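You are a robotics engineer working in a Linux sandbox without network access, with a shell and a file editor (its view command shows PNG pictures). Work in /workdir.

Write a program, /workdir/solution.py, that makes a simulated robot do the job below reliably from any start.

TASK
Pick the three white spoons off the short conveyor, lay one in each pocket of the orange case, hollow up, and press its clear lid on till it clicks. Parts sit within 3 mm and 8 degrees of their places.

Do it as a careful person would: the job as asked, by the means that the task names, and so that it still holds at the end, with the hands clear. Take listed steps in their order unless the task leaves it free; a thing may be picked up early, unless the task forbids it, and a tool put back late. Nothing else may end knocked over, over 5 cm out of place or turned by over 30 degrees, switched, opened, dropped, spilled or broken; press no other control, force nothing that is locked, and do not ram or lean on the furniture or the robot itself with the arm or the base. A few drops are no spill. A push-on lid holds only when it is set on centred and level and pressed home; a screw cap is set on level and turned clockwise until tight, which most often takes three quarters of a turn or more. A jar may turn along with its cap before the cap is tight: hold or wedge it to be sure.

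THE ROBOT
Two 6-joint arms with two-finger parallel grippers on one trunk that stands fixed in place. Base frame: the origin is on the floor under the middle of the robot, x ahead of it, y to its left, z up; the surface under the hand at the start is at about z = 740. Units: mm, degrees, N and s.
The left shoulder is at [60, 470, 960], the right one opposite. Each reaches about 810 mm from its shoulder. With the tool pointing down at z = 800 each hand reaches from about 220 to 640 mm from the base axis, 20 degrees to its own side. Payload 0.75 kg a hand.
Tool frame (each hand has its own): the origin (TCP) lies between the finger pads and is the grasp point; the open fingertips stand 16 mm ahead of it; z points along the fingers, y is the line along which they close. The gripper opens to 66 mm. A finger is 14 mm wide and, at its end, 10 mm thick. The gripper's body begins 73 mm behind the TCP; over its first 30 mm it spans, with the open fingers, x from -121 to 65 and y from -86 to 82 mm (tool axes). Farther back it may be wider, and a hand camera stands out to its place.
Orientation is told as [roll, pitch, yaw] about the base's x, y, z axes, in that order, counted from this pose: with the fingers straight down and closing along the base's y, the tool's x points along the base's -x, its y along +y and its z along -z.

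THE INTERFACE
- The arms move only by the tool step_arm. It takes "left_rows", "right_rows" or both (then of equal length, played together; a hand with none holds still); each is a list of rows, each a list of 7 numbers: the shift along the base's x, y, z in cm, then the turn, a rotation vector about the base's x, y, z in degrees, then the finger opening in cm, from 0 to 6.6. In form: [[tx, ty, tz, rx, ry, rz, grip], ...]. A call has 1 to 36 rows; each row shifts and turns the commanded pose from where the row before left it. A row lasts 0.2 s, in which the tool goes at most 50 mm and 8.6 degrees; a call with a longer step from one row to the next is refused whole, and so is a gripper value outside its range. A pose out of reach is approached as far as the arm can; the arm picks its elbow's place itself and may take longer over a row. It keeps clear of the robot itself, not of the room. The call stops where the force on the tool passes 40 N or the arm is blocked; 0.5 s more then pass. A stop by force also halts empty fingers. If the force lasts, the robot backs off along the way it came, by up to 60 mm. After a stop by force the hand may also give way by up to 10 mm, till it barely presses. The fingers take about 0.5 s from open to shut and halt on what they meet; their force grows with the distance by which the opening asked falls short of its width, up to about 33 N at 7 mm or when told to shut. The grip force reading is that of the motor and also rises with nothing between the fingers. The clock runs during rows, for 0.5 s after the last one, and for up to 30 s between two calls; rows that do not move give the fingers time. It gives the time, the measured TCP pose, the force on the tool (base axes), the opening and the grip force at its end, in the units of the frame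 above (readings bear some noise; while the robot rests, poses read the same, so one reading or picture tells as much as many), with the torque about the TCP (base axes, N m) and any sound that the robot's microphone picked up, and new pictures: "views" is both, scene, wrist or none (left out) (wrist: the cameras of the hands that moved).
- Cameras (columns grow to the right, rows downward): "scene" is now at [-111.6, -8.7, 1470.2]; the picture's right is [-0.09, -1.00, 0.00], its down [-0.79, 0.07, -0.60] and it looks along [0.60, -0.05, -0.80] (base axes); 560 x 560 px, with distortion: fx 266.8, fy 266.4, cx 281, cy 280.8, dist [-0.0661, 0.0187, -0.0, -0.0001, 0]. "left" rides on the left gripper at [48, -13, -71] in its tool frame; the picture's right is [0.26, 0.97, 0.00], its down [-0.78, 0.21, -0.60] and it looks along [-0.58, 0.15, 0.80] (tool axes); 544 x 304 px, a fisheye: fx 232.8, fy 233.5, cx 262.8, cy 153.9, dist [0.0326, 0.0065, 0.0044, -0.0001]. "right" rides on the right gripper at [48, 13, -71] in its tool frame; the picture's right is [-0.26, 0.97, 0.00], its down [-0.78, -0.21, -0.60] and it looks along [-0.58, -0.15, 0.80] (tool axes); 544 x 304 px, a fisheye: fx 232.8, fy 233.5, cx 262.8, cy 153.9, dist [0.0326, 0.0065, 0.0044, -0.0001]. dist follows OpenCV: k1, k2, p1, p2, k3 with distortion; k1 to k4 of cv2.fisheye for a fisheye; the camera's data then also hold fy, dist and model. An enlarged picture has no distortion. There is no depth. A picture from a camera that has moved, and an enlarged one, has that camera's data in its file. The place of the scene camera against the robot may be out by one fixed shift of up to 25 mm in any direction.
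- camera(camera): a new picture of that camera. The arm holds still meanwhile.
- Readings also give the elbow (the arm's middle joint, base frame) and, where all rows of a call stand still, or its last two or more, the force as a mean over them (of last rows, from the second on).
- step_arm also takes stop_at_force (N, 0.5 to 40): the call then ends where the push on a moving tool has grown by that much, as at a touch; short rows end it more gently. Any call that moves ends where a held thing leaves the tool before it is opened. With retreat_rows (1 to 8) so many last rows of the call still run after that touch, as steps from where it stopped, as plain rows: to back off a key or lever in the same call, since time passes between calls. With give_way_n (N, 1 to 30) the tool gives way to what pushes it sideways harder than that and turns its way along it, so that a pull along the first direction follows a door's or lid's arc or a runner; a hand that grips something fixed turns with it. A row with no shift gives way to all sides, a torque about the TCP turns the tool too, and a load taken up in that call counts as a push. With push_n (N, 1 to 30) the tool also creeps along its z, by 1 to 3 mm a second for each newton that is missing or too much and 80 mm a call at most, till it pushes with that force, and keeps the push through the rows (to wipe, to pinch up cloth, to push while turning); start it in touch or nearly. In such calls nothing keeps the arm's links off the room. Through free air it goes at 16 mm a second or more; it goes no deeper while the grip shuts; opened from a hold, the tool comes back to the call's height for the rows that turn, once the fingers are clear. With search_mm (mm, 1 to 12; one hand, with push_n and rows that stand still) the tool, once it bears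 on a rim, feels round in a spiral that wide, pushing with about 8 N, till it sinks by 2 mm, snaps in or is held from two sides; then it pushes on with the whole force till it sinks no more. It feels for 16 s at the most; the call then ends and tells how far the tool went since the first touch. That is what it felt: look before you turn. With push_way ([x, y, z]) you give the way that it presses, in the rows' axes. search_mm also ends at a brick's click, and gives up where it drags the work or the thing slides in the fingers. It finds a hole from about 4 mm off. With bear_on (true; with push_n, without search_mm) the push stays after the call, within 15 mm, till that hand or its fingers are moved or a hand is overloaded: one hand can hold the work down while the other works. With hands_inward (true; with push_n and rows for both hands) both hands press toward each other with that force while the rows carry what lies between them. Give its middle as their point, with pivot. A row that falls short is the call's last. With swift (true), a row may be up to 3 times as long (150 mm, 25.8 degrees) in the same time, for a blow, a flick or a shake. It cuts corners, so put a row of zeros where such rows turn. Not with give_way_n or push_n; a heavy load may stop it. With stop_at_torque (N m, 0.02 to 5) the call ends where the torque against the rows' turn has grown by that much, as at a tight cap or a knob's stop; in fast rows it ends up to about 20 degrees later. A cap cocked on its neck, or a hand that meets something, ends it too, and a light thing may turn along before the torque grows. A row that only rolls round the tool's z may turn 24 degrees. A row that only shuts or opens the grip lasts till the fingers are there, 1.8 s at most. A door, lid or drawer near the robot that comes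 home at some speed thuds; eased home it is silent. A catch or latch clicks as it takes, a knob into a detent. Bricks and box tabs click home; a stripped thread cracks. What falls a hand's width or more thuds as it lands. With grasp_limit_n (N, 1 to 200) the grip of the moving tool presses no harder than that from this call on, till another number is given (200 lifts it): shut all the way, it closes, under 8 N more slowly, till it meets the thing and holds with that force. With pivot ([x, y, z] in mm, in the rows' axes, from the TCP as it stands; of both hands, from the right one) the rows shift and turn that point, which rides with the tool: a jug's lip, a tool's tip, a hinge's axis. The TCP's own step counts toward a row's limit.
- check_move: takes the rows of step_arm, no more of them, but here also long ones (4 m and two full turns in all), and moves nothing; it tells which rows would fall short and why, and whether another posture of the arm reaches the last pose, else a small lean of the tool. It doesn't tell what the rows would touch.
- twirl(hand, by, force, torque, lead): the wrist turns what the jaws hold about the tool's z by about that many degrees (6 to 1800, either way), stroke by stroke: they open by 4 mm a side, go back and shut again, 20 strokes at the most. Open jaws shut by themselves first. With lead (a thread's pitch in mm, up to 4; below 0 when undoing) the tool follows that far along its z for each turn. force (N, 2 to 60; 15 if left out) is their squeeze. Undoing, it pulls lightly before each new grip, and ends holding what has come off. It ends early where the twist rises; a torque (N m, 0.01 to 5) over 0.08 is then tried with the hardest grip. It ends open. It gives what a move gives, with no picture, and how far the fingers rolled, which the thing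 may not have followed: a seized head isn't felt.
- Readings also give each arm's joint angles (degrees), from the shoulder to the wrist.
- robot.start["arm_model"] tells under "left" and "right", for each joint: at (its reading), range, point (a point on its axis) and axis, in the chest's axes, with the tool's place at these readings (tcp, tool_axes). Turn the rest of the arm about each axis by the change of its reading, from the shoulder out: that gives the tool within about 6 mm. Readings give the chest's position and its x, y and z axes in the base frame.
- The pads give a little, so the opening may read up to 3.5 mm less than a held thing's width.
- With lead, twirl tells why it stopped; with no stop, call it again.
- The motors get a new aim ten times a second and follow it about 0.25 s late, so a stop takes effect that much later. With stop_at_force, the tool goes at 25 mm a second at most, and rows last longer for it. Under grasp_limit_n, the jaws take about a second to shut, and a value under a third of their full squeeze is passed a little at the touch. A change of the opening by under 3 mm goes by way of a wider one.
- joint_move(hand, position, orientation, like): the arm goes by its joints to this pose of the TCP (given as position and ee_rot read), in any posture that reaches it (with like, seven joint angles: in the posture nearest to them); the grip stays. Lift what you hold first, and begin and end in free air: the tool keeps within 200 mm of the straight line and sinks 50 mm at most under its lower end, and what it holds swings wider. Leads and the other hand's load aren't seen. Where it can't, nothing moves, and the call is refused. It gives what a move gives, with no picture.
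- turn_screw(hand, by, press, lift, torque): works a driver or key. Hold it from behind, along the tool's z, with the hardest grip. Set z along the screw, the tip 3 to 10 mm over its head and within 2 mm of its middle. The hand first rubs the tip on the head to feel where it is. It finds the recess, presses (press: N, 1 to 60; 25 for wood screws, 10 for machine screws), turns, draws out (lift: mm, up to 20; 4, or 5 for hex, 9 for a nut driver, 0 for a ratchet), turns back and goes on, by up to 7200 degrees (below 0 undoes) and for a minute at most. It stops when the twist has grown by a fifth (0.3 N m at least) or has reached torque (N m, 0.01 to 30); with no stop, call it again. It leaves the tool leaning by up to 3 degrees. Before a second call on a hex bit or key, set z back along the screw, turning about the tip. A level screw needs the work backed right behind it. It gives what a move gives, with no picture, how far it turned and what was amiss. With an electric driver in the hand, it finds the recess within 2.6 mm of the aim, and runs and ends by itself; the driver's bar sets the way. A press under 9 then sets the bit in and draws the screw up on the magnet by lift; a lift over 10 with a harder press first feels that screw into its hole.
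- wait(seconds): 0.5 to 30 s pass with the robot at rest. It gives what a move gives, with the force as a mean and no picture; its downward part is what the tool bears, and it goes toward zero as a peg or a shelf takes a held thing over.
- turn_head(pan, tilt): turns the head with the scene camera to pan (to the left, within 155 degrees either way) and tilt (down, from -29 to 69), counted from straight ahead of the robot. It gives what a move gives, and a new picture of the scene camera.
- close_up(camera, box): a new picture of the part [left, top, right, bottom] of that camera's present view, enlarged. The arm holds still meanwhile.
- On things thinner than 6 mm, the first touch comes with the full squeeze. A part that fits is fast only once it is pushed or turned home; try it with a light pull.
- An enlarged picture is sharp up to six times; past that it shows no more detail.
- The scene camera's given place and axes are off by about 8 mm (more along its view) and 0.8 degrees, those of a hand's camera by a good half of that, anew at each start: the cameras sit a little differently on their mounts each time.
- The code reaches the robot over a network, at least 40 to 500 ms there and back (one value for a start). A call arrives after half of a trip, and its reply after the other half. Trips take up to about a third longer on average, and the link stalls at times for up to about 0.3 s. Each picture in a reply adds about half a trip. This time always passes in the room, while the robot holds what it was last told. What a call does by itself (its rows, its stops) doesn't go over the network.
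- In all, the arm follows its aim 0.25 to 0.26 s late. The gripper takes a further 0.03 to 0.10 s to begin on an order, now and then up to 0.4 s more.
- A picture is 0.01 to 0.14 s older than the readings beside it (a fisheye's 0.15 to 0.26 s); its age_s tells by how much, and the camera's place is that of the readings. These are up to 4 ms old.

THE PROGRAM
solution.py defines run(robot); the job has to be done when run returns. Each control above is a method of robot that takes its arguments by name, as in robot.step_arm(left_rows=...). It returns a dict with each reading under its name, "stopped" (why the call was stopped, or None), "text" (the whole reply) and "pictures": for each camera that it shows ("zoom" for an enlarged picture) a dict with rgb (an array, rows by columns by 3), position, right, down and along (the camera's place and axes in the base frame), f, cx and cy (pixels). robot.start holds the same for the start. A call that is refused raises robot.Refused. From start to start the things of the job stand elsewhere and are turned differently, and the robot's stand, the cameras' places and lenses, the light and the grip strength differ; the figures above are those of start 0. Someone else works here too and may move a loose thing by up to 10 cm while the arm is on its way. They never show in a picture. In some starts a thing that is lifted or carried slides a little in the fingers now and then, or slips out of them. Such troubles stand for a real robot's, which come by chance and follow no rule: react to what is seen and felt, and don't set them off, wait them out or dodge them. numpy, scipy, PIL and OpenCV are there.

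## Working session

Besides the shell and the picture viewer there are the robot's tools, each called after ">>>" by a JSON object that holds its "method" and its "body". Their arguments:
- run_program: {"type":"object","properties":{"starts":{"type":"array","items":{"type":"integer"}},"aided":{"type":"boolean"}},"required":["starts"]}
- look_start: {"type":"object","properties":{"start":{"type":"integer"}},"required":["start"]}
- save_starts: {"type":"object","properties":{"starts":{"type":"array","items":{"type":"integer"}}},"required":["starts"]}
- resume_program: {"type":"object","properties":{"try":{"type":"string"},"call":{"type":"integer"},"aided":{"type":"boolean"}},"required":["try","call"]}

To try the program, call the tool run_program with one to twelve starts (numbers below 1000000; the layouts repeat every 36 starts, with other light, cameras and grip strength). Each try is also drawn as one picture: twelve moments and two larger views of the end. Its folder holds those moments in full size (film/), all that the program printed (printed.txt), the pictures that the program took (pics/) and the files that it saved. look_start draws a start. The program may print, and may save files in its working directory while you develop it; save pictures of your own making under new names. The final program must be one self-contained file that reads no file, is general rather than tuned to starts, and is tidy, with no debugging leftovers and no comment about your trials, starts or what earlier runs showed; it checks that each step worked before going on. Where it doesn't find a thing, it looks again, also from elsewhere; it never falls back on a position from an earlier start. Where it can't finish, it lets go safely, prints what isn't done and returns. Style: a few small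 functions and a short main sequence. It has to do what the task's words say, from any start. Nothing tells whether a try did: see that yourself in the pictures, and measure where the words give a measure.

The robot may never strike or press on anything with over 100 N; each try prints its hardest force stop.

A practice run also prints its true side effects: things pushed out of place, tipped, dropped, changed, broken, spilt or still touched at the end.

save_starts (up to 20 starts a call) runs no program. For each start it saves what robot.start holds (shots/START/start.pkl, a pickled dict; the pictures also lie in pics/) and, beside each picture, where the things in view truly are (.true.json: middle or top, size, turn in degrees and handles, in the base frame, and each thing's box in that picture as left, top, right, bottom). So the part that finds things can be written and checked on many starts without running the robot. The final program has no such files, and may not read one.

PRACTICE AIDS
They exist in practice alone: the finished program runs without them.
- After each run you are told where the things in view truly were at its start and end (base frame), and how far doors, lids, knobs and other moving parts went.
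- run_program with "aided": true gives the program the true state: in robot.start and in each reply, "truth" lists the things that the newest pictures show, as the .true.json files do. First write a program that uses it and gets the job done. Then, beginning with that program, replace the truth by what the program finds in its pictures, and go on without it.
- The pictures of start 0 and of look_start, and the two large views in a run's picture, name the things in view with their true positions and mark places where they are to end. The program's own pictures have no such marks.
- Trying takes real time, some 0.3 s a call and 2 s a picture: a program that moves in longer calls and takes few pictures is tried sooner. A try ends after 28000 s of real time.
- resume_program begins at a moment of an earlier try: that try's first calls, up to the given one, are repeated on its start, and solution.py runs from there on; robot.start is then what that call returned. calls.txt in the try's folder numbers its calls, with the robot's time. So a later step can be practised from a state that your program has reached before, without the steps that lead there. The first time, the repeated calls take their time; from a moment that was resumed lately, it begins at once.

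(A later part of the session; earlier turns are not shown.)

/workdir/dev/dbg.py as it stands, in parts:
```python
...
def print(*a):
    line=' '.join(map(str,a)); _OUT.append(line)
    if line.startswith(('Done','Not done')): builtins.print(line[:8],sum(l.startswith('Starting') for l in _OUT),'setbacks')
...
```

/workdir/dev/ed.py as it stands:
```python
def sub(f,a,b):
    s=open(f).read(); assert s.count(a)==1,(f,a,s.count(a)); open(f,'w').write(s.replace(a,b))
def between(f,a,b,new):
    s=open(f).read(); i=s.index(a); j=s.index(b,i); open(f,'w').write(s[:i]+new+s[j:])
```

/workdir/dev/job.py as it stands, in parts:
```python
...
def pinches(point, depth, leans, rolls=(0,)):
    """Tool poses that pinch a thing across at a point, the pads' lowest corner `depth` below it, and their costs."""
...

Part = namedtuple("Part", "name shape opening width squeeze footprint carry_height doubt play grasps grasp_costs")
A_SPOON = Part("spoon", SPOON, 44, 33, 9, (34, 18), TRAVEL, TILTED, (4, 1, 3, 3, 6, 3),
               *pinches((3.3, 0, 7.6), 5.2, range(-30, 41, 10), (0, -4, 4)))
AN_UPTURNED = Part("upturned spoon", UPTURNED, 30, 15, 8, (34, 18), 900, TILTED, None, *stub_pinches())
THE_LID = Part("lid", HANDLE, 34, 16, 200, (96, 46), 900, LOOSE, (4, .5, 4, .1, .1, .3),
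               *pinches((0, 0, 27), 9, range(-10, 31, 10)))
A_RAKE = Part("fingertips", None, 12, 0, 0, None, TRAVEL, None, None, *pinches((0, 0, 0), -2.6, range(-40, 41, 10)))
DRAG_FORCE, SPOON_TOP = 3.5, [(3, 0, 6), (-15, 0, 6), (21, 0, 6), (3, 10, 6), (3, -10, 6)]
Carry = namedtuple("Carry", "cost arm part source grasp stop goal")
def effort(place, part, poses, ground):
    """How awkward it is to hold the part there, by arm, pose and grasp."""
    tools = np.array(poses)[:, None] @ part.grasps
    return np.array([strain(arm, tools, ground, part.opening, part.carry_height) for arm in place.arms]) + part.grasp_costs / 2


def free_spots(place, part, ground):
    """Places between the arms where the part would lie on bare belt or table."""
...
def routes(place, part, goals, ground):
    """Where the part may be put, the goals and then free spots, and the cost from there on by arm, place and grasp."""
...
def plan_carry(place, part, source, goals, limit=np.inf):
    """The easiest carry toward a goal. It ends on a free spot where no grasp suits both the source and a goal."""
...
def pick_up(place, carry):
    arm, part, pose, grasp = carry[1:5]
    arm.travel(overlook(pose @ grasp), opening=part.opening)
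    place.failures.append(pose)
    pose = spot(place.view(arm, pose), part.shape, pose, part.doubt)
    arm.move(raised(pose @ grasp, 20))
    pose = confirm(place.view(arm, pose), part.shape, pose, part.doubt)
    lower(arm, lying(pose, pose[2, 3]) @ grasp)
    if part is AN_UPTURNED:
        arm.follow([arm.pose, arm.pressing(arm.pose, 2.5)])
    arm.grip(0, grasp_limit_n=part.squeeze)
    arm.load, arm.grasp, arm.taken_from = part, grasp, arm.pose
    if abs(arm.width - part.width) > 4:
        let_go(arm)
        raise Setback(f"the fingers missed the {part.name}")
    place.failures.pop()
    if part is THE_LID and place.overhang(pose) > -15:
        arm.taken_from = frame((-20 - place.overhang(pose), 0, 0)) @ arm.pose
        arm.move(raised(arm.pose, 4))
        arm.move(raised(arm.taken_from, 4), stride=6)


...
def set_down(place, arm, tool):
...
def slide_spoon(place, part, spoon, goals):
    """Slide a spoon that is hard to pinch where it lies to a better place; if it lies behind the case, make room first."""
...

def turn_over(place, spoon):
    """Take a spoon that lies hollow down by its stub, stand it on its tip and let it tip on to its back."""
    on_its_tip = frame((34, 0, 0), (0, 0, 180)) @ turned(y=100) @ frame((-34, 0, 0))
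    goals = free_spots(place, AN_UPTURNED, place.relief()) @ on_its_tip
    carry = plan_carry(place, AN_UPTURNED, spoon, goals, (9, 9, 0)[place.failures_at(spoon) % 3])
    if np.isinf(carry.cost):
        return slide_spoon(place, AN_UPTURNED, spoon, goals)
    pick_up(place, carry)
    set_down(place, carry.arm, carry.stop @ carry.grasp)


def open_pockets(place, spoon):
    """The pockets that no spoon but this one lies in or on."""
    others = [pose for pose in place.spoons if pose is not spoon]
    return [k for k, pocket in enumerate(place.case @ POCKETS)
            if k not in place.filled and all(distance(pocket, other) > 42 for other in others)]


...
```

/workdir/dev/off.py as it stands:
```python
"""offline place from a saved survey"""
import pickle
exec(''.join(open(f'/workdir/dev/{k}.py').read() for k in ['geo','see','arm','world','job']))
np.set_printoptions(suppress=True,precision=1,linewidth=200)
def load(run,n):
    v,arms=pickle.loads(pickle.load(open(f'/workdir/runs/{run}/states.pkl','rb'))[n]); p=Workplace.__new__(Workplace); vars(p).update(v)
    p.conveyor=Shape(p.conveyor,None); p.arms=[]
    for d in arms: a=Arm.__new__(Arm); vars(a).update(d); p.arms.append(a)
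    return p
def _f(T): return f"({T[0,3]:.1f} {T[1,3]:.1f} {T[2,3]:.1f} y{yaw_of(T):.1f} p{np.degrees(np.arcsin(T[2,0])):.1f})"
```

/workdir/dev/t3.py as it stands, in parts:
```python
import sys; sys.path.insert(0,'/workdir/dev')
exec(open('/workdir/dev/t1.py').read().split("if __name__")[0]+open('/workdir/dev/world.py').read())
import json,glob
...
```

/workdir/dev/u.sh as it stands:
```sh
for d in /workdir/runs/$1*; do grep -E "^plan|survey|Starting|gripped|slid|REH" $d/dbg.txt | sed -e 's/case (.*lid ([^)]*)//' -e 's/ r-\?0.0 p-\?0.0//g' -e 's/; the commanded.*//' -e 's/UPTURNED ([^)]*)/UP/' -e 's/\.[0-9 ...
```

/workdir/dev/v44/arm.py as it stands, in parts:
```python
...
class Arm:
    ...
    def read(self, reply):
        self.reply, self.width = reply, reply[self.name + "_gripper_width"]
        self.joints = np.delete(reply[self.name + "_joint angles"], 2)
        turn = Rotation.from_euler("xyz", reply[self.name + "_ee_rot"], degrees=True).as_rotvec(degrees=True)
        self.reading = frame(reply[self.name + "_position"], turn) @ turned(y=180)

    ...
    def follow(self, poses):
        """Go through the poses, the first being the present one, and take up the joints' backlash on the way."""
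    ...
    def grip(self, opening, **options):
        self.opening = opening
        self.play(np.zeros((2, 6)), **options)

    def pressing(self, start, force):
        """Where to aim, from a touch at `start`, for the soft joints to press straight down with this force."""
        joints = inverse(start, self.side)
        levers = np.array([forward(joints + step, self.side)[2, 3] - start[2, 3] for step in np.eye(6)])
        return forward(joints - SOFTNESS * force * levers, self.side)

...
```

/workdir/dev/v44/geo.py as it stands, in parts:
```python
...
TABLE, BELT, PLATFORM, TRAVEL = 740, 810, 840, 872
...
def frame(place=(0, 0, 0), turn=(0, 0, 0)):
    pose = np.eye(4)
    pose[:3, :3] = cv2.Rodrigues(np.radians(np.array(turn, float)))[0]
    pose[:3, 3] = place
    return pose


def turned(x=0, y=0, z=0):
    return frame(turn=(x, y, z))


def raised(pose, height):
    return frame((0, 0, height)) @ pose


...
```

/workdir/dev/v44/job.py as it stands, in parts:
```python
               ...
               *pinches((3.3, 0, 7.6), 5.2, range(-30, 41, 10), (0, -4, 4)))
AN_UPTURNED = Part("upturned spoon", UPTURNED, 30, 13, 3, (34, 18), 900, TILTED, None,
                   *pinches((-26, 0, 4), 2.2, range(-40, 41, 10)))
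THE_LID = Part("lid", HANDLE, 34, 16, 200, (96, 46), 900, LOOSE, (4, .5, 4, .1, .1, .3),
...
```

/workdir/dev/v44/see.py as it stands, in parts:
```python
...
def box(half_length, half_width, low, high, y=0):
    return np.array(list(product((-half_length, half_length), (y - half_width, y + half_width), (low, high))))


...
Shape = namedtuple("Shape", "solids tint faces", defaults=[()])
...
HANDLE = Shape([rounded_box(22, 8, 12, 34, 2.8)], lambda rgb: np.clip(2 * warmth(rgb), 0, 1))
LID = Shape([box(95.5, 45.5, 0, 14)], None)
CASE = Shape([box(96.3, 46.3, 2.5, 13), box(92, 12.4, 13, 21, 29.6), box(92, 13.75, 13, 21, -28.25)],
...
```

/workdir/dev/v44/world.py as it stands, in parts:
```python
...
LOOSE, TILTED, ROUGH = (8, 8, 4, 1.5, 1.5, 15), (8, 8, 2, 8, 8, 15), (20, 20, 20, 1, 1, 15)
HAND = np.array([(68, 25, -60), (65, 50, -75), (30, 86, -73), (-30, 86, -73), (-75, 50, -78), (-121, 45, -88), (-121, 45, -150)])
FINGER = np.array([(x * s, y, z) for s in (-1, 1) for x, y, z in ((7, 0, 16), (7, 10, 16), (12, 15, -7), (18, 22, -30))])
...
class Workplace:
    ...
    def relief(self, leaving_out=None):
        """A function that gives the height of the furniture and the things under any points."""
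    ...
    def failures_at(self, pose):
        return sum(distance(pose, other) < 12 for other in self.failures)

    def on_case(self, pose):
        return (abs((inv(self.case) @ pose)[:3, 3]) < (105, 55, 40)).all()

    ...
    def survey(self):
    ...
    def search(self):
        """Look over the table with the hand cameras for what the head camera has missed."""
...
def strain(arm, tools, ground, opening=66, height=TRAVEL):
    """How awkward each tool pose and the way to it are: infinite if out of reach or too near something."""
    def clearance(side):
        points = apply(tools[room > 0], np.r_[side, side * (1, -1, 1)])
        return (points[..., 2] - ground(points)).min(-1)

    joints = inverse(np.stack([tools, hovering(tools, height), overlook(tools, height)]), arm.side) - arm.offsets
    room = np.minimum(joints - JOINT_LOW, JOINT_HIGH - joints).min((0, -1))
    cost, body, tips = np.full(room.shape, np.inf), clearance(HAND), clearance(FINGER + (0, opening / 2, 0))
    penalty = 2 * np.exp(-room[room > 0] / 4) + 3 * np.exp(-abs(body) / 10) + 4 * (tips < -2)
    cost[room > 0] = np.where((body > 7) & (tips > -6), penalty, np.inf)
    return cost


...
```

```bash
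cd /workdir/dev; cp v44/job.py job.py; python3 - <<'E'
from ed import *
sub('job.py','''Part = namedtuple("Part", "name shape opening width squeeze''','''def upturned_pinches():
    """Hollow down, a spoon is widest on the ground. Pads hold it only standing flat there on both sides of the rim,
    or leaning so far back that their lowest corner meets the stub."""
    rim, stub = pinches((3.5, 0, 0), -2, (0,))[0], pinches((-26, 0, 0), -2, (-42, -37, 37, 42))[0]
    return np.r_[rim, stub[stub[:, 0, 2] > 0]], np.zeros(6)


Part = namedtuple("Part", "name shape opening widths squeeze''')
sub('job.py','SPOON, 44, 33, 9,','SPOON, 44, (29, 37), 9,')
sub('job.py','HANDLE, 34, 16, 200,','HANDLE, 34, (12, 20), 200,')
sub('job.py','None, 12, 0, 0, None','None, 12, None, 0, None')
sub('job.py','''UPTURNED, 30, 13, 3, (34, 18), 900, TILTED, None,
                   *pinches((-26, 0, 4), 2.2, range(-40, 41, 10)))''','''UPTURNED, 44, (10, 37), 6, (34, 18), 900, TILTED, None, *upturned_pinches())''')
sub('job.py','''    arm.grip(0, grasp_limit_n=part.squeeze)
''','''    if part is AN_UPTURNED:
        arm.follow([arm.pose, arm.pressing(arm.pose, 2)])
    arm.grip(0, grasp_limit_n=part.squeeze)
''')
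sub('job.py','if abs(arm.width - part.width) > 4:','if not part.widths[0] < arm.width < part.widths[1]:')
between('job.py','def turn_over','def open_pockets','''def turn_over(place, spoon):
    """Take a spoon that lies hollow down by its stub, stand it on its tip and let it tip on to its back;
    or take it by its rim to where that can be done."""
    on_its_tip = frame((34, 0, 0), (0, 0, 180)) @ turned(y=100) @ frame((-34, 0, 0))
    goals, tries = free_spots(place, AN_UPTURNED, place.relief()) @ on_its_tip, place.failures_at(spoon) % 3
    allowed = np.where(AN_UPTURNED.grasps[:, 0, 3] > 0, tries < 2, tries == 0 and not place.on_case(spoon))
    carry = plan_carry(place, AN_UPTURNED, spoon, goals, 9 * allowed)
    if np.isinf(carry.cost):
        return slide_spoon(place, AN_UPTURNED, spoon, goals)
    pick_up(place, carry)
    place.failures.append(spoon)
    set_down(place, carry.arm, carry.stop @ carry.grasp)


''')
sub('see.py','LID = Shape([box(95.5, 45.5, 0, 14)], None)','LID = Shape([box(95.5, 45.5, 0, 14), box(22, 8, 12, 34)], None)')
sub('world.py','''    cost[room > 0] = np.where((body > 7) & (tips > -6), penalty, np.inf)
    return cost''','''    cost[room > 0] = np.where((body > 7) & (tips > -6), penalty, np.inf)
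    return np.where(tools[..., 2, 2] < -.35, cost, np.inf)''')
E
cat ed.py; grep -n "def open_pockets" job.py
cat > o2.py <<'E'
from off import *
import collections
p=load('044_start99',45); p.spoons=[]; ground=p.relief()
on_its_tip = frame((34, 0, 0), (0, 0, 180)) @ turned(y=100) @ frame((-34, 0, 0))
goals=free_spots(p,AN_UPTURNED,ground)@on_its_tip
print(AN_UPTURNED.grasps[:,:3,3],AN_UPTURNED.grasps[:,0,2])
stops,costs=routes(p,AN_UPTURNED,goals,ground); print('onward',costs.min(1))
eg=effort(p,AN_UPTURNED,goals,ground); print('goals ok',(eg<1.5).sum(1))
for x,y,z in [(460,y,BELT) for y in(-60,0,60,230)]+[(520,y,BELT) for y in(-60,0,60,230)]+[(390,0,TABLE),(330,10,TABLE),(260,0,TABLE),(390,300,TABLE),(330,300,TABLE)]:
    o=''
    for a in range(0,360,15):
        e=effort(p,AN_UPTURNED,[frame((x,y,z),(0,0,a))],ground); c=(np.where(e<9,e,np.inf)+costs); k=np.unravel_index(c.argmin(),c.shape)
        o+='.' if np.isinf(c.min()) else 'T' if k[1]<len(goals) else 'r' if k[2]<2 else 's'
    print(x,y,o)
E
export OMP_NUM_THREADS=1; python3 o2.py
```

```text
def sub(f,a,b):
    s=open(f).read(); assert s.count(a)==1,(f,a,s.count(a)); open(f,'w').write(s.replace(a,b))
def between(f,a,b,new):
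    s=open(f).read(); i=s.index(a); j=s.index(b,i); open(f,'w').write(s[:i]+new+s[j:])
297:def open_pockets(place, spoon):
[[  3.5   0.   18. ]
 [  3.5  -0.   18. ]
 [-32.2   0.   18.6]
 [-32.    0.   19. ]
 [-32.    0.   19. ]
 [-32.2   0.   18.6]] [ 0.  -0.   0.7  0.6  0.6  0.7]
onward [[ 1.4  1.4 -0.7 -0.7 -0.5 -0.6]
 [ 1.4  1.4 -0.7 -0.6 -0.7 -0.7]]
goals ok [[  0   0 125 125 308 308]
 [  0   0 129 134 312 312]]
460 -60 TTTrTTTTTrrrrrrrrTTTTTTT
460 0 TTTTTTTTT.......TTTTTTTT
460 60 TTTTTTTTrrrrrrrrTTTTTrTT
460 230 TTTTTTrrrrrrrrrTTTTTTTrT
520 -60 TTTTTTTT..........TTTTTT
520 0 TTTTTTTT.........TTTTTTT
520 60 TTTTTTT..........TTTTTTT
520 230 TTTTTrrrrrrrrrrrTTTTTTrr
390 0 TTT........rrr........TT
330 10 TrrrrrTrrrrrrrrrrrrrrrrr
260 0 r.......TTT...T.T.......
390 300 TTTT.......rrr.....TTT.r
330 300 rrrrTrrrrrrrrrrrrrTTrrrr
```

```bash
cd /workdir; cat > dev/x6.py <<'E'
_adv=advance; _rng=np.random.default_rng(5); _n=[0]
_g,_c=pinches((3.3,0,7.6),5.2,(-30,-20,20,30,40))
_UP=A_SPOON._replace(name='FLIP',grasps=_g,grasp_costs=_c,carry_height=900)
def advance(place):
    put_back(place); place.survey(); _n[0]+=1
    if _n[0]>13: return True
    if place.upturned: turn_over(place,place.upturned[0]); return False
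    spots=free_spots(place,AN_UPTURNED,place.relief())[:400]; spots=spots[(spots[:,2,3]==BELT)&(spots[:,0,3]>place.belt[0,3]-25)]
    goals=raised(np.r_[spots@frame((34,0,0),(0,0,180))@turned(y=108)@frame((-34,0,-8)),spots@frame((-34,0,0),(0,0,180))@turned(y=-108)@frame((34,0,-8))],16)
    at_goal=effort(place,_UP,goals,place.relief()); best=[]
    for s in place.spoons:
        c=at_goal+effort(place,_UP,[s],place.relief(s))
        for a,k,g in np.argwhere(c<6): best.append(Carry(c[a,k,g],place.arms[a],_UP,s,_UP.grasps[g],goals[k],k))
    if _n[0]==1: print('REH options',len(best))
    if best: c=best[_rng.integers(len(best))]
    else: c=min((plan_carry(place,_UP,s,goals) for s in place.spoons),key=lambda c:c.cost)
    if np.isinf(c.cost): return True
    pick_up(place,c); set_down(place,c.arm,c.stop@c.grasp)
    return False
E
python3 dev/res.py 044_start99 45 x6
cat > dev/o3.py <<'E'
from off import *
place=load('044_start99',45)
def put_back(p):pass
place.survey=lambda:0
def pick_up(p,c): print(c.cost,_f(c.source),_f(c.stop),c.goal)
def set_down(*a):pass
exec(open('x6.py').read()); advance(place)
E
cd dev; python3 o3.py
```

```text
REH options 52Traceback (most recent call last):
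  File "/workdir/dev/o3.py", line 7, in <module>
    exec(open('x6.py').read()); advance(place)
                                ~~~~~~~^^^^^^^
  File "<string>", line 18, in advance
  File "/workdir/dev/o3.py", line 5, in pick_up
    def pick_up(p,c): print(c.cost,_f(c.source),_f(c.stop),c.goal)
                                   ^^
NameError: name '_f' is not defined. Did you mean: '_n'?
```

>>> {"method": "resume_program", "body": {"try": "044_start99", "call": 45, "aided": true}}

```text
start 99: the program ran to its end; ended at 870 s after 210 calls; force stops 0; side effects: none; picture: runs/055_start99/film.png
truly, at the start (base frame, mm): spoon case middle [343.0, 150.0, 750.0], turned -88.0 degrees; long spoon middle [490.0, 234.0, 814.0], turned 166.0 degrees; long spoon middle [532.0, 39.0, 814.0], turned -119.0 degrees; long spoon middle [482.0, -50.0, 814.0], turned -65.0 degrees; case lid middle [346.0, -144.0, 757.0], turned -119.0 degrees; long scorched spoon middle [500.0, -150.0, 814.0], turned -160.0 degrees; long scorched spoon middle [505.0, 145.0, 814.0], turned 38.0 degrees
truly, at the end (base frame, mm): spoon case middle [343.0, 150.0, 750.0], turned -88.0 degrees; long spoon middle [490.0, 234.0, 814.0], turned 166.0 degrees; long spoon middle [338.0, -19.0, 744.0], turned 8.0 degrees; long spoon middle [490.0, -81.0, 814.0], turned -58.0 degrees; case lid middle [346.0, -144.0, 757.0], turned -119.0 degrees; door lever middle [672.0, 711.0, 1021.0], turned to -0.0 degrees (shut 0.0, open 40.0); long scorched spoon middle [500.0, -150.0, 814.0], turned -160.0 degrees; long scorched spoon middle [505.0, 145.0, 814.0], turned 38.0 degrees
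truly, parts that move: door lever turns from 0 (shut) to 40 (open) degrees: -0 at the start, -0 to -0 on the way, -0 at the end
Done: th 5 setbacks
```

```bash
cd /workdir; bash dev/u.sh 055
```

```text
survey 4 125  [(488, 232, 810, 167), (489, -75, 810, -63), (529, 41, 810, -118)] set() tilts []
REH options 40
plan 4 FLIP right cost 3 from (529 41 810 y-118) lean 40 roll 0 to (463 55 860 y-75 r0 p72) 36
    gripped 14 33 7.8
survey 25 194  [(488, 232, 810, 167), (489, -75, 810, -63), (473, 12, 810, -69)] set() UP tilts [((475, 10, 814), 180)]
plan 25 upturned spoon left cost 0 from (473 12 810 y-69) lean -37 roll 0 to (510 92 843 y15 r0 p-80) 112
    gripped 34 13 3.7
Starting the step again: stopped in row 4 (left hand): the held thing left the tool
survey 41 248  [(488, 232, 810, 167), (489, -75, 810, -63), (473, 5, 810, -73)] set() UP tilts [((475, 2, 814), 180)]
    slid 49 left (443 34 829 y136 r0 p-10) [ 23 -23   0. ] 0.0
survey 54 303  [(488, 232, 810, 167), (488, -76, 810, -57), (480, -15, 810, -96)] set() UP tilts [((482, -18, 814), 180)]
plan 54 upturned spoon left cost 0 from (480 -15 810 y-95) lean -37 roll 0 to (510 92 843 y15 r0 p-80) 40
    gripped 63 12 6.6
survey 73 364  [(488, 232, 810, 167), (487, -77, 810, -55), (468, 89, 810, 6)] set() tilts []
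plan 73 FLIP left cost 2 from (468 89 809 y5) lean 40 roll 0 to (522 -20 860 y-30 r0 p-72) 104
    gripped 80 33 7.9
survey 91 430  [(488, 232, 810, 167), (487, -77, 810, -57), (526, -49, 810, 103)] set() tilts []
plan 91 FLIP left cost 2 from (525 -49 809 y103) lean 40 roll 0 to (513 17 860 y165 r0 p72) 322
    gripped 98 32 8.0
survey 108 489  [(488, 232, 810, 167), (487, -77, 810, -55), (470, 30, 810, 165)] set() UP tilts [((472, 28, 814), 180)]
    slid 115 left (474 1 830 y-90 r0 p20) [ 0. 48.  0.] 0.0
survey 120 541  [(488, 232, 810, 167), (487, -77, 810, -57), (466, 65, 810, 164)] set() UP tilts [((468, 63, 814), 180)]
plan 120 upturned spoon left cost 1 from (466 64 810 y164) lean -0 roll 0 to (327 10 740 y0) None
    gripped 128 33 6.6
survey 140 606  [(488, 232, 810, 167), (487, -77, 810, -55), (330, 13, 740, -4)] set() UP tilts [((328, 10, 744), 180)]
plan 140 upturned spoon right cost -0 from (330 12 740 y-4) lean -37 roll 0 to (511 -200 843 y-0 r0 p-80) 410
Starting the step again: something holds the fingers up
survey 151 655  [(488, 232, 810, 167), (487, -77, 810, -55), (330, 12, 740, -4)] set() UP tilts [((328, 10, 744), 180)]
plan 151 upturned spoon right cost 1 from (330 12 740 y-4) lean -0 roll 0 to (327 -5 740 y0) None
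    gripped 161 33 4.3
Starting the step again: stopped in row 6 (right hand): the held thing left the tool
survey 169 710  [(488, 232, 810, 167), (487, -77, 810, -57), (330, 6, 740, 7)] set() UP tilts [((328, 3, 744), 180)]
    slid 175 left (330 37 759 y-89 r0 p10) [ -0. -33.   0.] 0.0
survey 180 761  [(488, 232, 810, 167), (487, -77, 810, -57), (330, -13, 740, 6)] set() UP tilts [((328, -17, 744), 180)]
plan 180 upturned spoon right cost -0 from (330 -13 740 y5) lean -42 roll 0 to (511 -200 843 y-0 r0 p-80) 418
Starting the step again: something holds the fingers up
survey 191 808  [(488, 232, 810, 167), (487, -77, 810, -57), (330, -13, 740, 6)] set() UP tilts [((328, -17, 744), 180)]
plan 191 upturned spoon right cost 1 from (330 -13 740 y5) lean -0 roll 0 to (327 -5 740 y0) None
    gripped 202 32 7.5
Starting the step again: stopped in row 6 (right hand): the held thing left the tool
survey 210 868  [(488, 232, 810, 167), (487, -77, 810, -57), (340, -15, 740, 8)] set() UP tilts [((338, -19, 744), 180)]
```

```bash
cd /workdir; awk '/^plan (25|54|120|140|151|180|191) /{n=8} n-->0' runs/055_start99/dbg.txt | grep -v "^survey\|Starting" | cut -c1-170; python3 - <<'E'
import pickle,numpy as np
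np.set_printoptions(suppress=True,precision=1,linewidth=200)
L=pickle.load(open('/workdir/runs/055_start99/log.pkl','rb'))
for a,b,arm in((126,130,'left'),(143,148,'right'),(158,163,'right'),(199,204,'right')):
  for i in range(a,b+1):
    k,kw,r=L[i]
    if k=='step_arm' and arm+'_rows' in kw: rows=np.array(kw[arm+'_rows']); print(i,len(rows),rows[:,:3].sum(0)*10,rows[-1,6],r[arm+'_position'],r[arm+'_ee_rot'],r[arm+'_ft_force'],r[arm+'_gripper_width'])
  print()
E
```

```text
plan 25 upturned spoon left cost 0.2 from (473.4 12.2 810.2 y-69.1 r0.0 p0.0) lean -37 roll 0 to (510.6 92.3 843.5 y15.0 r0.0 p-80.0) 112
    27 long spoon (479.1 8.9 810.2 y-72.9 r0.0 p0.0) d [ 5.6 -3.3  0.1 -3.8] 0.75 true [475.0, 10.0, 814.0] y-73.0 t180
    29 long spoon (478.5 9.0 810.7 y-73.1 r-0.1 p-1.0) d [-0.6  0.1  0.5 -0.2] 0.73 true [475.0, 10.0, 814.0] y-73.0 t180
      settle 32 3 [ 0.  -0.4  0.2  0.1 -0.  -0.2] [2.2, -1.5, 2.0]
    gripped 34 13.4 3.7
  # 35 241.6 stopped in row 4 (left hand): the held thing left the tool; the commanded pose is now the  
plan 54 upturned spoon left cost 0.2 from (480.3 -15.3 810.2 y-95.7 r0.0 p-0.0) lean -37 roll 0 to (510.6 92.3 843.5 y15.0 r0.0 p-80.0) 40
    56 long spoon (485.9 -21.0 810.3 y-93.9 r0.0 p-0.0) d [ 5.6 -5.7  0.   1.8] 0.76 true [482.0, -18.0, 814.0] y-94.0 t180
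    58 long spoon (485.7 -20.2 810.5 y-94.1 r0.4 p-1.2) d [-0.2  0.8  0.2 -0.2] 0.74 true [482.0, -18.0, 814.0] y-94.0 t180
      settle 61 3 [-0.6 -0.5 -0.1  0.   0.  -0. ] [2.7, -1.8, 1.8]
    gripped 63 12.5 6.6
plan 73 FLIP left cost 2.6 from (468.3 89.2 809.8 y5.6 r0.0 p0.0) lean 40 roll 0 to (522.4 -20.6 860.8 y-30.0 r0.0 p-72.0) 104
    75 long spoon (472.8 87.8 810.1 y4.9 r0.0 p0.0) d [ 4.6 -1.4  0.2 -0.7] 0.66 true [470.0, 89.0, 814.0] y5.0 t0
plan 120 upturned spoon left cost 1.9 from (466.2 64.6 810.2 y164.2 r0.0 p0.0) lean -0 roll 0 to (327.5 10.0 740.0 y0.0 r0.0 p0.0) None
    122 long spoon (472.0 62.6 810.2 y163.7 r0.0 p0.0) d [ 5.8 -2.   0.  -0.5] 0.91 true [468.0, 63.0, 814.0] y164.0 t180
    124 long spoon (472.1 62.4 810.5 y163.8 r-0.7 p0.6) d [ 0.1 -0.2  0.3  0.1] 0.91 true [468.0, 63.0, 814.0] y164.0 t180
      settle 126 2 [ 0.2  0.  -0.8  0.1  0.1  0.2] [-0.6, 1.5, 3.6]
    gripped 128 33.1 6.6
plan 140 upturned spoon right cost -0.3 from (330.1 12.5 740.3 y-4.0 r0.0 p0.0) lean -37 roll 0 to (511.6 -200.0 843.5 y-0.0 r0.0 p-80.0) 410
    142 long spoon (332.2 11.1 740.4 y-4.2 r0.0 p0.0) d [ 2.1 -1.4  0.1 -0.2] 0.67 true [328.0, 10.0, 744.0] y-4.0 t180
    144 long spoon (331.1 10.5 741.3 y-4.5 r-0.1 p-0.2) d [-1.1 -0.6  0.9 -0.3] 0.73 true [328.0, 10.0, 744.0] y-4.0 t180
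      settle 146 2 [-28.3  -0.5  87.2  -0.7   0.    0.2] [0.5, 0.0, -3.6]
plan 151 upturned spoon right cost 1.8 from (330.1 12.5 740.3 y-4.1 r0.0 p0.0) lean -0 roll 0 to (327.5 -5.0 740.0 y0.0 r0.0 p0.0) None
    154 long spoon (331.3 9.5 740.6 y-4.4 r0.0 p0.0) d [ 1.2 -3.   0.3 -0.3] 0.88 true [328.0, 10.0, 744.0] y-4.0 t180
    156 long spoon (330.4 9.7 740.5 y-4.6 r-0.2 p1.4) d [-0.9  0.2 -0.1 -0.2] 0.92 true [328.0, 10.0, 744.0] y-4.0 t180
      settle 159 3 [-0.3 -1.1 -1.  -0.5 -0.1 -0.5] [-4.3, -9.4, 2.0]
    gripped 161 33.1 4.3
  # 162 697.4 stopped in row 6 (right hand): the held thing left the tool; the commanded pose is now the 
plan 180 upturned spoon right cost -0.3 from (330.3 -13.4 740.3 y5.8 r0.0 p0.0) lean -42 roll 0 to (511.6 -200.0 843.5 y-0.0 r0.0 p-80.0) 418
    182 long spoon (335.9 -13.8 740.1 y4.7 r0.0 p0.0) d [ 5.6 -0.3 -0.2 -1. ] 0.46 true [328.0, -17.0, 744.0] y6.0 t180
    184 long spoon (332.0 -14.9 740.6 y6.2 r-0.4 p0.2) d [-3.9 -1.2  0.5  1.5] 0.74 true [328.0, -17.0, 744.0] y6.0 t180
      settle 186 2 [-47.1  -4.5 111.   -0.5   0.   -0.8] [0.0, 0.6, -4.7]
plan 191 upturned spoon right cost 1.8 from (330.3 -13.4 740.3 y5.8 r0.0 p0.0) lean -0 roll 0 to (327.5 -5.0 740.0 y0.0 r0.0 p0.0) None
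    194 long spoon (331.2 -17.1 740.5 y6.0 r0.0 p0.0) d [ 0.9 -3.6  0.2  0.3] 0.88 true [328.0, -17.0, 744.0] y6.0 t180
    196 long spoon (330.3 -16.7 740.6 y5.9 r0.1 p1.5) d [-0.9  0.4  0.1 -0.1] 0.89 true [328.0, -17.0, 744.0] y6.0 t180
      settle 200 4 [ 0.  -0.7 -1.  -0.3  0.  -0.2] [-1.3, -2.6, -2.3]
    gripped 202 32.8 7.5
  # 203 854.5 stopped in row 6 (right hand): the held thing left the tool; the commanded pose is now the 
126 2 [-2.6  1.3 -2. ] 4.4 [468.2, 68.0, 825.7] [-0.2, 1.5, -14.6] [-0.6, 1.5, 3.6] 44.6
127 2 [-1.4  1.4 -5.1] 4.4 [468.2, 68.0, 825.6] [-0.1, 1.4, -14.7] [1.9, -2.4, 8.3] 45.1
128 2 [0. 0. 0.] 0.0 [468.3, 68.8, 826.0] [-0.1, 1.5, -15.0] [2.1, -1.3, 8.0] 33.1
129 4 [ 2.8 -2.8 45.9] 0.0 [465.1, 70.5, 847.1] [0.4, 2.9, -15.1] [-2.0, 1.6, -3.5] 33.1
130 28 [-135.   -54.9  -44.8] 0.0 [332.7, 14.4, 809.2] [-3.4, -4.5, -177.7] [5.6, -8.8, -3.3] 33.1

143 11 [ 91.6  -4.2 -81.2] 4.4 [265.5, 19.3, 807.5] [1.1, -38.3, -4.6] [-1.6, -5.8, 3.2] 44.6
145 6 [ 28.9  -1.  -48.6] 4.4 [265.8, 19.6, 807.3] [1.2, -38.3, -4.6] [-1.2, -3.4, 3.3] 44.6
146 5 [ 0.8  2.5 54.5] 4.4 [267.0, 18.1, 846.8] [0.6, -38.3, -4.4] [0.5, 0.0, -3.6] 44.6
147 4 [ 0.2 -0.5 35.2] 4.4 [267.4, 19.4, 881.3] [0.6, -38.3, -4.4] [-1.1, 0.7, -3.6] 44.6
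148 30 [  61.7 -522.3  113.2] 6.6 [334.3, -496.2, 1013.2] [-0.3, 0.0, -2.3] [5.9, 1.2, 1.1] 65.8

158 2 [-0.2  1.8  0. ] 4.4 [331.8, 9.4, 753.4] [0.7, 1.3, 175.0] [-3.4, -10.4, 2.1] 45.0
159 2 [-0.6  2.   1.1] 4.4 [330.8, 10.7, 753.7] [0.9, 1.6, 174.4] [-4.3, -9.4, 2.0] 44.7
160 2 [-2.  -3.7 -5.9] 4.4 [330.9, 10.9, 753.4] [0.8, 1.6, 174.4] [-2.5, -6.1, 6.1] 44.8
161 2 [0. 0. 0.] 0.0 [330.5, 12.1, 753.3] [0.5, 1.5, 174.4] [2.5, 4.5, 7.1] 33.1
162 6 [ 3.   5.  62.4] 0.0 [329.3, 9.7, 794.2] [1.7, 1.2, 174.3] [0.1, -0.8, 0.0] 15.4
163 2 [0. 0. 0.] 0.0 [329.3, 9.9, 794.5] [1.6, 1.1, 174.3] [1.4, 3.4, -0.1] 0.0

199 2 [0.8 1.8 1.3] 4.4 [330.3, -15.9, 753.7] [1.3, 0.8, -174.4] [-4.4, -9.0, 3.7] 44.8
200 2 [ 2.2  4.3 11.3] 4.4 [331.2, -14.6, 754.0] [1.0, 1.2, -174.7] [-1.3, -2.6, -2.3] 44.9
201 2 [ -3.5  -6.1 -15.7] 4.4 [331.4, -14.2, 753.7] [0.8, 1.3, -174.7] [2.7, 5.3, 8.1] 45.0
202 2 [0. 0. 0.] 0.0 [330.7, -14.5, 753.7] [0.9, 1.3, -174.7] [-2.9, -3.3, 4.9] 32.8
203 6 [ 3.   4.7 61.6] 0.0 [330.1, -14.2, 797.0] [1.2, 0.8, -175.0] [0.0, 1.4, 0.0] 15.3
204 2 [0. 0. 0.] 0.0 [330.2, -14.6, 797.1] [1.4, 0.8, -175.0] [-2.6, -3.3, -0.4] 0.1
```

```bash
cd /workdir; python3 - <<'E'
import pickle,numpy as np
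L=pickle.load(open('/workdir/runs/055_start99/log.pkl','rb'))
for i in(141,143,145,183): print(i,L[i][2]['text'][:420].replace('\n',' | '),L[i][2]['right_joint angles'],'\n')
E
grep -l "holds the fingers up" runs/04[14]*/dbg.txt; python3 - <<'E'
import pickle,glob,re,numpy as np
for d in sorted(glob.glob('/workdir/runs/04[14]_*')):
    L=pickle.load(open(d+'/log.pkl','rb'))
    for i,(k,kw,r) in enumerate(L):
        t=r.get('text','')
        if k=='step_arm' and re.search('short|reach|clear',t): print(d[-11:],i,t[:160].replace('\n',' | '))
E
```

```text
141 time_s: 640.8 | left_position: [326.6, 494.8, 1013.9] | left_ee_rot: [1.0, 2.7, 1.4] | left_ft_force: [2.8, 0.1, -1.0] | left_wrist_torque: [0.01, -0.05, -0.01] | left_gripper_width: 66.0 | left_gripper_force: 0.1 | left_joint angles: [-4.5, -14.7, 0.0, 114.6, -1.2, 82.7, -3.0] | left_elbow: [41.0, 471.0, 1265.1] | right_position: [207.4, 21.3, 859.1] | right_ee_rot: [-0.9, -38.3, -3.1] | right_ft_force: [0.1, -8.6, 1.6] | right_wrist_torqu [87.2, 39.2, 0.0, 78.4, -41.3, 69.7, 108.1] 

143 time_s: 643.5 | left_position: [326.6, 494.9, 1014.0] | left_ee_rot: [1.0, 2.7, 1.4] | left_ft_force: [2.0, 0.8, -0.4] | left_wrist_torque: [0.0, 0.0, -0.08] | left_gripper_width: 66.0 | left_gripper_force: 0.2 | left_joint angles: [-4.5, -14.7, 0.0, 114.6, -1.2, 82.7, -3.0] | left_elbow: [41.0, 471.0, 1265.1] | right_position: [265.5, 19.3, 807.5] | right_ee_rot: [1.1, -38.3, -4.6] | right_ft_force: [-1.6, -5.8, 3.2] | right_wrist_torque:  [80.6, 44.7, 0.0, 79.2, -45.2, 60.2, 109.5] 

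145 time_s: 645.0 | left_position: [326.6, 494.9, 1014.0] | left_ee_rot: [1.0, 2.7, 1.4] | left_ft_force: [1.5, 0.7, -0.1] | left_wrist_torque: [-0.01, -0.02, -0.06] | left_gripper_width: 66.0 | left_gripper_force: 0.1 | left_joint angles: [-4.5, -14.7, 0.0, 114.6, -1.2, 82.7, -3.0] | left_elbow: [41.0, 471.0, 1265.1] | right_position: [265.8, 19.6, 807.3] | right_ee_rot: [1.2, -38.3, -4.6] | right_ft_force: [-1.2, -3.4, 3.3] | right_wrist_torq [80.6, 44.7, 0.0, 79.2, -45.2, 60.1, 109.5] 

183 time_s: 797.3 | left_position: [327.4, 493.8, 1013.2] | left_ee_rot: [-2.5, 3.5, 1.5] | left_ft_force: [1.8, 0.4, -0.5] | left_wrist_torque: [-0.03, 0.01, 0.08] | left_gripper_width: 65.8 | left_gripper_force: 0.2 | left_joint angles: [-6.6, -13.8, 0.0, 114.1, 2.1, 83.5, -5.4] | left_elbow: [48.3, 468.0, 1264.5] | right_position: [245.9, -17.1, 817.6] | right_ee_rot: [0.4, -43.0, 6.0] | right_ft_force: [-1.5, -6.5, 4.5] | right_wrist_torque [83.4, 35.4, 0.0, 98.0, -57.3, 51.9, 116.5] 

runs/041_start88/dbg.txt
```

```bash
cd /workdir/dev; python3 - <<'E'
from ed import *
sub('job.py','''arm.pressing(arm.pose, 2)])
''','''arm.pressing(arm.pose, 3.5)])
        arm.grip(0, grasp_limit_n=A_SPOON.squeeze)
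''')
sub('job.py','(10, 37), 6,','(10, 37), 4,')
sub('job.py','place.failures_at(spoon) % 3\n    allowed = np.where(AN_UPTURNED.grasps[:, 0, 3] > 0, tries < 2, tries == 0 and','place.failures_at(spoon) % 4\n    allowed = np.where(AN_UPTURNED.grasps[:, 0, 3] > 0, tries < 3, tries < 2 and')
sub('world.py','HAND = np.array([(68, 25, -60), (65, 50, -75),','HAND = np.array([(68, 25, -60), (60, 25, -110), (65, 50, -75),')
E
cd ..; grep -n -B14 -A8 "has slid" runs/041_start84/dbg.txt | cut -c1-210; for r in 037 041 044; do for d in runs/${r}_*; do grep -H -B9 "^  # .*held thing left" $d/dbg.txt | grep -E "plan|held thing" | grep -v Starting | head -2 | sed -e 's/runs.//; s/.dbg.txt//; s/; the comm.*//; s/ r0.0 p-\?0.0//g' | cut -c1-150; done; done
```

```text
53-plan 151 lid right cost 0.4 from (358.6 -280.5 740.0 y120.0 r0.0 p-0.0) lean -0 roll 0 to (335.4 24.7 754.9 y74.2 r-0.0 p-0.1) 0
54-    153 case lid (357.1 -286.0 740.4 y119.8 r0.0 p0.0) d [-1.5 -5.5  0.4 -0.1] 0.85 true [355.0, -288.0, 757.0] y-61.0 t0
55-    155 FAILED confirm case lid expected (357.1 -286.0 740.4 y119.8 r0.0 p0.0) last (357.1 -286.0 740.4 y119.8 r0.0 p0.0) 0.00 true [378.0, -358.0, 757.0] y-61.0 t0
56-Starting the step again: a thing does not look as expected
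57-survey 160 529.4 case (335.4 24.7 739.9 y74.2 r-0.0 p-0.0) lid (380.3 -347.2 739.9 y120.4 r-0.0 p-0.0) [] {0, 1, 2} tilts []
58-plan 160 lid right cost 0.7 from (380.3 -347.2 739.9 y120.4 r-0.0 p-0.0) lean -0 roll 0 to (335.4 24.7 754.9 y74.2 r-0.0 p-0.0) 0
59-    162 case lid (380.5 -356.0 740.7 y119.4 r0.0 p0.0) d [ 0.2 -8.7  0.8 -1. ] 0.85 true [378.0, -358.0, 757.0] y-61.0 t0
60-    164 case lid (380.1 -355.1 739.3 y119.4 r0.2 p0.0) d [-0.4  0.9 -1.5  0. ] 0.89 true [378.0, -358.0, 757.0] y-61.0 t0
61-      settle 165 1 [-0.1  0.1  0.4  0.3 -0.1 -0.1] [0.8, 0.7, 2.1]
62-    gripped 168 15.1 33.0
63-    173 held case lid [-0.1 -0.   6.2  0.   0.  -0. ] 0.74 true [339.0, 23.0, 883.0] y-106.0 t1
64-    173 spoon case (335.6 25.5 736.4 y73.9 r-0.0 p-0.0) d [ 0.2  0.8 -3.5 -0.3] 0.49 true [334.0, 23.0, 750.0] y74.0 t0
65-    175 held case lid [-0.3 -0.1  0.4 -0.   0.  -0. ] 0.82 true [335.0, 21.0, 839.0] y-106.0 t1
66-    175 spoon case (335.8 26.0 736.8 y73.9 r-0.0 p-0.0) d [0.2 0.5 0.4 0.1] 0.45 true [334.0, 23.0, 750.0] y74.0 t0
67:Starting the step again: the lid has slid in the fingers
68-  # 181 604.7 stopped in row 2 (right hand): the force on the tool passed its limit at 47 N (the reading 
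69-Starting the step again: stopped in row 2 (right hand): the force on the tool passed its limit at 47 N (the readings are from after the stop); the commanded pose is now the measured one
70-survey 188 617.1 case (335.4 24.7 739.9 y74.2 r-0.0 p-0.1) lid (316.9 -350.9 740.0 y120.3 r0.0 p-0.0) [] {0, 1, 2} tilts []
71-plan 188 lid right cost 1.0 from (316.9 -350.9 740.0 y120.3 r0.0 p-0.0) lean -10 roll 0 to (335.4 24.7 754.9 y74.2 r-0.0 p-0.1) 0
72-    190 case lid (313.8 -356.8 739.7 y119.2 r0.0 p0.0) d [-3.1 -5.9 -0.2 -1.1] 0.84 true [311.0, -359.0, 757.0] y-61.0 t0
73-    192 case lid (312.9 -355.6 738.5 y119.4 r0.1 p-0.1) d [-0.9  1.2 -1.2  0.2] 0.90 true [311.0, -359.0, 757.0] y-61.0 t0
74-      settle 193 1 [ 0.1  0.4 -0.   0.2 -0.2 -0. ] [1.4, 0.2, 2.3]
75-    gripped 194 15.1 32.6
037_start50-plan 78 spoon right cost 1.9 from (492.1 -124.0 810.7 y-176.5) lean -0 roll 0 to (305.6 -20.0 740.0 y180.0) None
037_start50:  # 88 261.9 stopped in row 9 (right hand): the held thing left the tool
037_start57-plan 98 spoon right cost 3.8 from (534.1 -64.4 809.9 y94.5) lean 30 roll -4 to (403.8 71.8 754.1 y-1.4 r0.0 p0.1) 0
037_start57:  # 106 280.8 stopped in row 4 (right hand): the held thing left the tool
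037_start72-plan 115 spoon right cost 2.6 from (525.9 -100.5 809.9 y-65.0) lean 20 roll 0 to (367.7 -20.0 740.0 y180.0) None
037_start72:  # 126 361.2 stopped in row 32 (right hand): the held thing left the tool
037_start81-plan 55 spoon left cost -0.9 from (463.3 326.9 809.9 y-131.7) lean -0 roll 0 to (347.5 400.4 754.2 y-9.2 r0.0 p0.2) 0
037_start81:  # 62 189.1 stopped in row 5 (left hand): the held thing left the tool
041_start88-plan 110 spoon left cost 1.5 from (506.2 -49.6 809.9 y-35.2) lean -30 roll 0 to (353.2 80.0 754.1 y-1.3 r-0.1 p0.1) 0
041_start88:  # 119 393.3 stopped in row 11 (left hand): the held thing left the tool
044_start104-plan 109 spoon left cost 1.1 from (492.8 -13.0 810.0 y-81.1) lean -30 roll 0 to (354.8 106.5 754.1 y13.3 r-0.0 p0.2) 0
044_start104:  # 120 382.2 stopped in row 8 (left hand): the held thing left the tool
044_start98-plan 42 spoon left cost -0.5 from (477.3 190.7 809.8 y74.9) lean -0 roll 0 to (313.6 270.5 754.0 y-166.0 r0.1 p-0.1) 2
044_start98:  # 53 147.7 stopped in row 20 (left hand): the held thing left the tool
```

```bash
cd /workdir; python3 - <<'E'
import glob,re,numpy as np
S=[];Ld=[]
for f in sorted(glob.glob('runs/0[234]*/dbg.txt')):
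    r=int(f[5:8])
    if r not in(26,27,28,31,37,41,44): continue
    drops=0; big=[]
    for l in open(f):
        if l.startswith('plan'): pl=l; 
        m=re.match(r'\s+\d+ held (long spoon|case lid) \[(.*?)\] (\S+)',l)
        if m:
            g=np.array(m[2].split(),float); (S if 'spoon' in m[1] else Ld).append(g)
            if (np.linalg.norm(g[:3])>3.5 or np.linalg.norm(g[3:])>7): big.append(m[1][-5:]+str(g)+re.search(r'lean \S+',pl)[0])
        if l.startswith('  #') and 'held thing left' in l: big.append('DROP '+re.search(r'row \d+',l)[0]+' '+pl.split()[2]+' '+re.search(r'lean \S+ roll \S+|lean \S+',pl)[0])
    if big: print(f[5:-8],big[:4])
S=np.array(S); print(len(S),len(Ld)); print(np.percentile(S[:,2],[1,5,25,50,75,95,99]))
E
```

```text
026_start42 ['e lid[ 2.6  0.3  7.   0.   0.  -0. ]lean -20', 'e lid[ 2.3 -0.1  6.3 -0.   0.  -0. ]lean -20', 'e lid[-2.2  0.1 -5.2  0.  -0.   0. ]lean -20', 'e lid[-1.  -0.1 11.7 -0.   0.   0. ]lean 20']
026_start43 ['spoon[-0.7  0.5  1.7 -0.2 -8.   4.7]lean -0', 'spoon[-2.   0.3  1.6  0.4 -6.2  3.9]lean -0']
026_start57 ['DROP row 4 spoon lean 30 roll -4', 'DROP row 4 spoon lean 30 roll -4']
026_start69 ['spoon[-0.8 -0.4  0.7  2.  -7.4  1.7]lean -10']
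027_start50 ['spoon[-1.7  0.2  1.9  0.6 -8.4  3.3]lean -0', 'DROP row 5 spoon lean -0 roll 0', 'DROP row 11 lid lean -10 roll 0', 'DROP row 12 lid lean 10 roll 0']
027_start51 ['DROP row 5 spoon lean -0 roll 0']
027_start55 ['DROP row 12 lid lean 20 roll 0']
027_start61 ['DROP row 20 spoon lean -30 roll 0']
027_start64 ['spoon[-3.5 -0.3 -0.3  2.1 -3.   0.4]lean -10']
028_start50 ['spoon[-0.6 -0.2  1.9  0.5 11.1  1.4]lean -0', 'DROP row 7 spoon lean 10 roll 0', 'e lid[-2.3 -0.   4.8 -0.   0.   0. ]lean 20']
028_start61 ['e lid[-2.9  0.1  2.5 -0.   0.   0. ]lean 30']
028_start65 ['DROP row 2 spoon lean -0 roll 0', 'DROP row 9 spoon lean -0 roll 0', 'DROP row 8 spoon lean -0 roll 0']
028_start72 ['spoon[-1.9  0.3 -1.5  2.5 -0.9  6.5]lean -0', 'e lid[ 2.5 -0.1  3.3 -0.   0.   0. ]lean -30', 'DROP row 8 lid lean 30 roll 0']
028_start73 ['spoon[ 1.   0.5  2.7 -1.2 11.4 -2. ]lean -0']
028_start75 ['spoon[ 0.1 -0.  -0.7  1.4 -7.   2.8]lean -0']
028_start76 ['spoon[ 0.5  0.6 -1.6  1.   6.8  3.2]lean -0']
031_start78 ['spoon[ 0.  -0.2 -0.9  1.4  8.   1.1]lean -20', 'spoon[-2.  -0.   2.8  1.4 -5.8  4.7]lean -0', 'e lid[-0.9 -0.   4.1 -0.   0.   0. ]lean -0']
031_start79 ['DROP row 12 spoon lean 10 roll 0', 'DROP row 1 spoon lean -10 roll 0', 'DROP row 2 spoon lean 10 roll 0']
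031_start80 ['e lid[-3.5 -0.   5.1  0.   0.  -0. ]lean 30']
031_start81 ['DROP row 9 spoon lean 20 roll 0', 'spoon[-3.6 -0.1  3.7  1.   3.   3.6]lean -0']
031_start86 ['DROP row 10 lid lean -0 roll 0', 'e lid[-2.1 -0.1  5.6 -0.   0.   0. ]lean 20']
037_start50 ['DROP row 9 spoon lean -0 roll 0', 'DROP row 11 spoon lean -0 roll 0']
037_start55 ['spoon[ 0.7 -0.5  1.6 -1.   5.4  5.8]lean 10', 'spoon[-3.6 -0.  -1.6 -0.3  0.6 -0.4]lean -0']
037_start57 ['DROP row 4 spoon lean 30 roll -4', 'DROP row 4 spoon lean 30 roll -4']
037_start61 ['spoon[ 1.6  0.5 -1.   0.1  7.1  2.2]lean -0']
037_start72 ['DROP row 32 spoon lean 20 roll 0', 'DROP row 12 lid lean 20 roll 0', 'DROP row 12 lid lean 20 roll 0']
037_start81 ['DROP row 5 spoon lean -0 roll 0', 'e lid[ 1.2  0.  12.2 -0.   0.   0. ]lean -0']
041_start84 ['spoon[-3.1  0.5  2.1 -0.4  1.7  3.6]lean 10', 'e lid[-0.1 -0.   6.2  0.   0.  -0. ]lean -0']
041_start88 ['DROP row 11 spoon lean -30 roll 0', 'DROP row 9 upturned lean -10 roll 0', 'DROP row 4 upturned lean 20 roll 0', 'DROP row 4 upturned lean 20 roll 0']
044_start100 ['spoon[ 0.8 -0.1  3.4  0.1 -8.5 -0.1]lean -10']
044_start104 ['DROP row 8 spoon lean -30 roll 0', 'DROP row 4 upturned lean 20 roll 0', 'DROP row 4 upturned lean 20 roll 0', 'DROP row 4 upturned lean -20 roll 0']
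044_start105 ['spoon[ 1.   0.1 -0.   1.3 -5.6  4. ]lean -0']
044_start106 ['spoon[ 0.2 -0.5 -0.1  0.1  6.1  3.6]lean -0']
044_start98 ['DROP row 20 spoon lean -0 roll 0', 'DROP row 4 upturned lean 20 roll 0', 'DROP row 4 upturned lean 20 roll 0', 'DROP row 4 upturned lean 20 roll 0']
044_start99 ['spoon[ 0.5 -0.4  1.4  0.3  8.2  2.9]lean -0']
456 144
[-1.745 -1.3   -0.5   -0.1    0.1    1.325  2.7  ]
```

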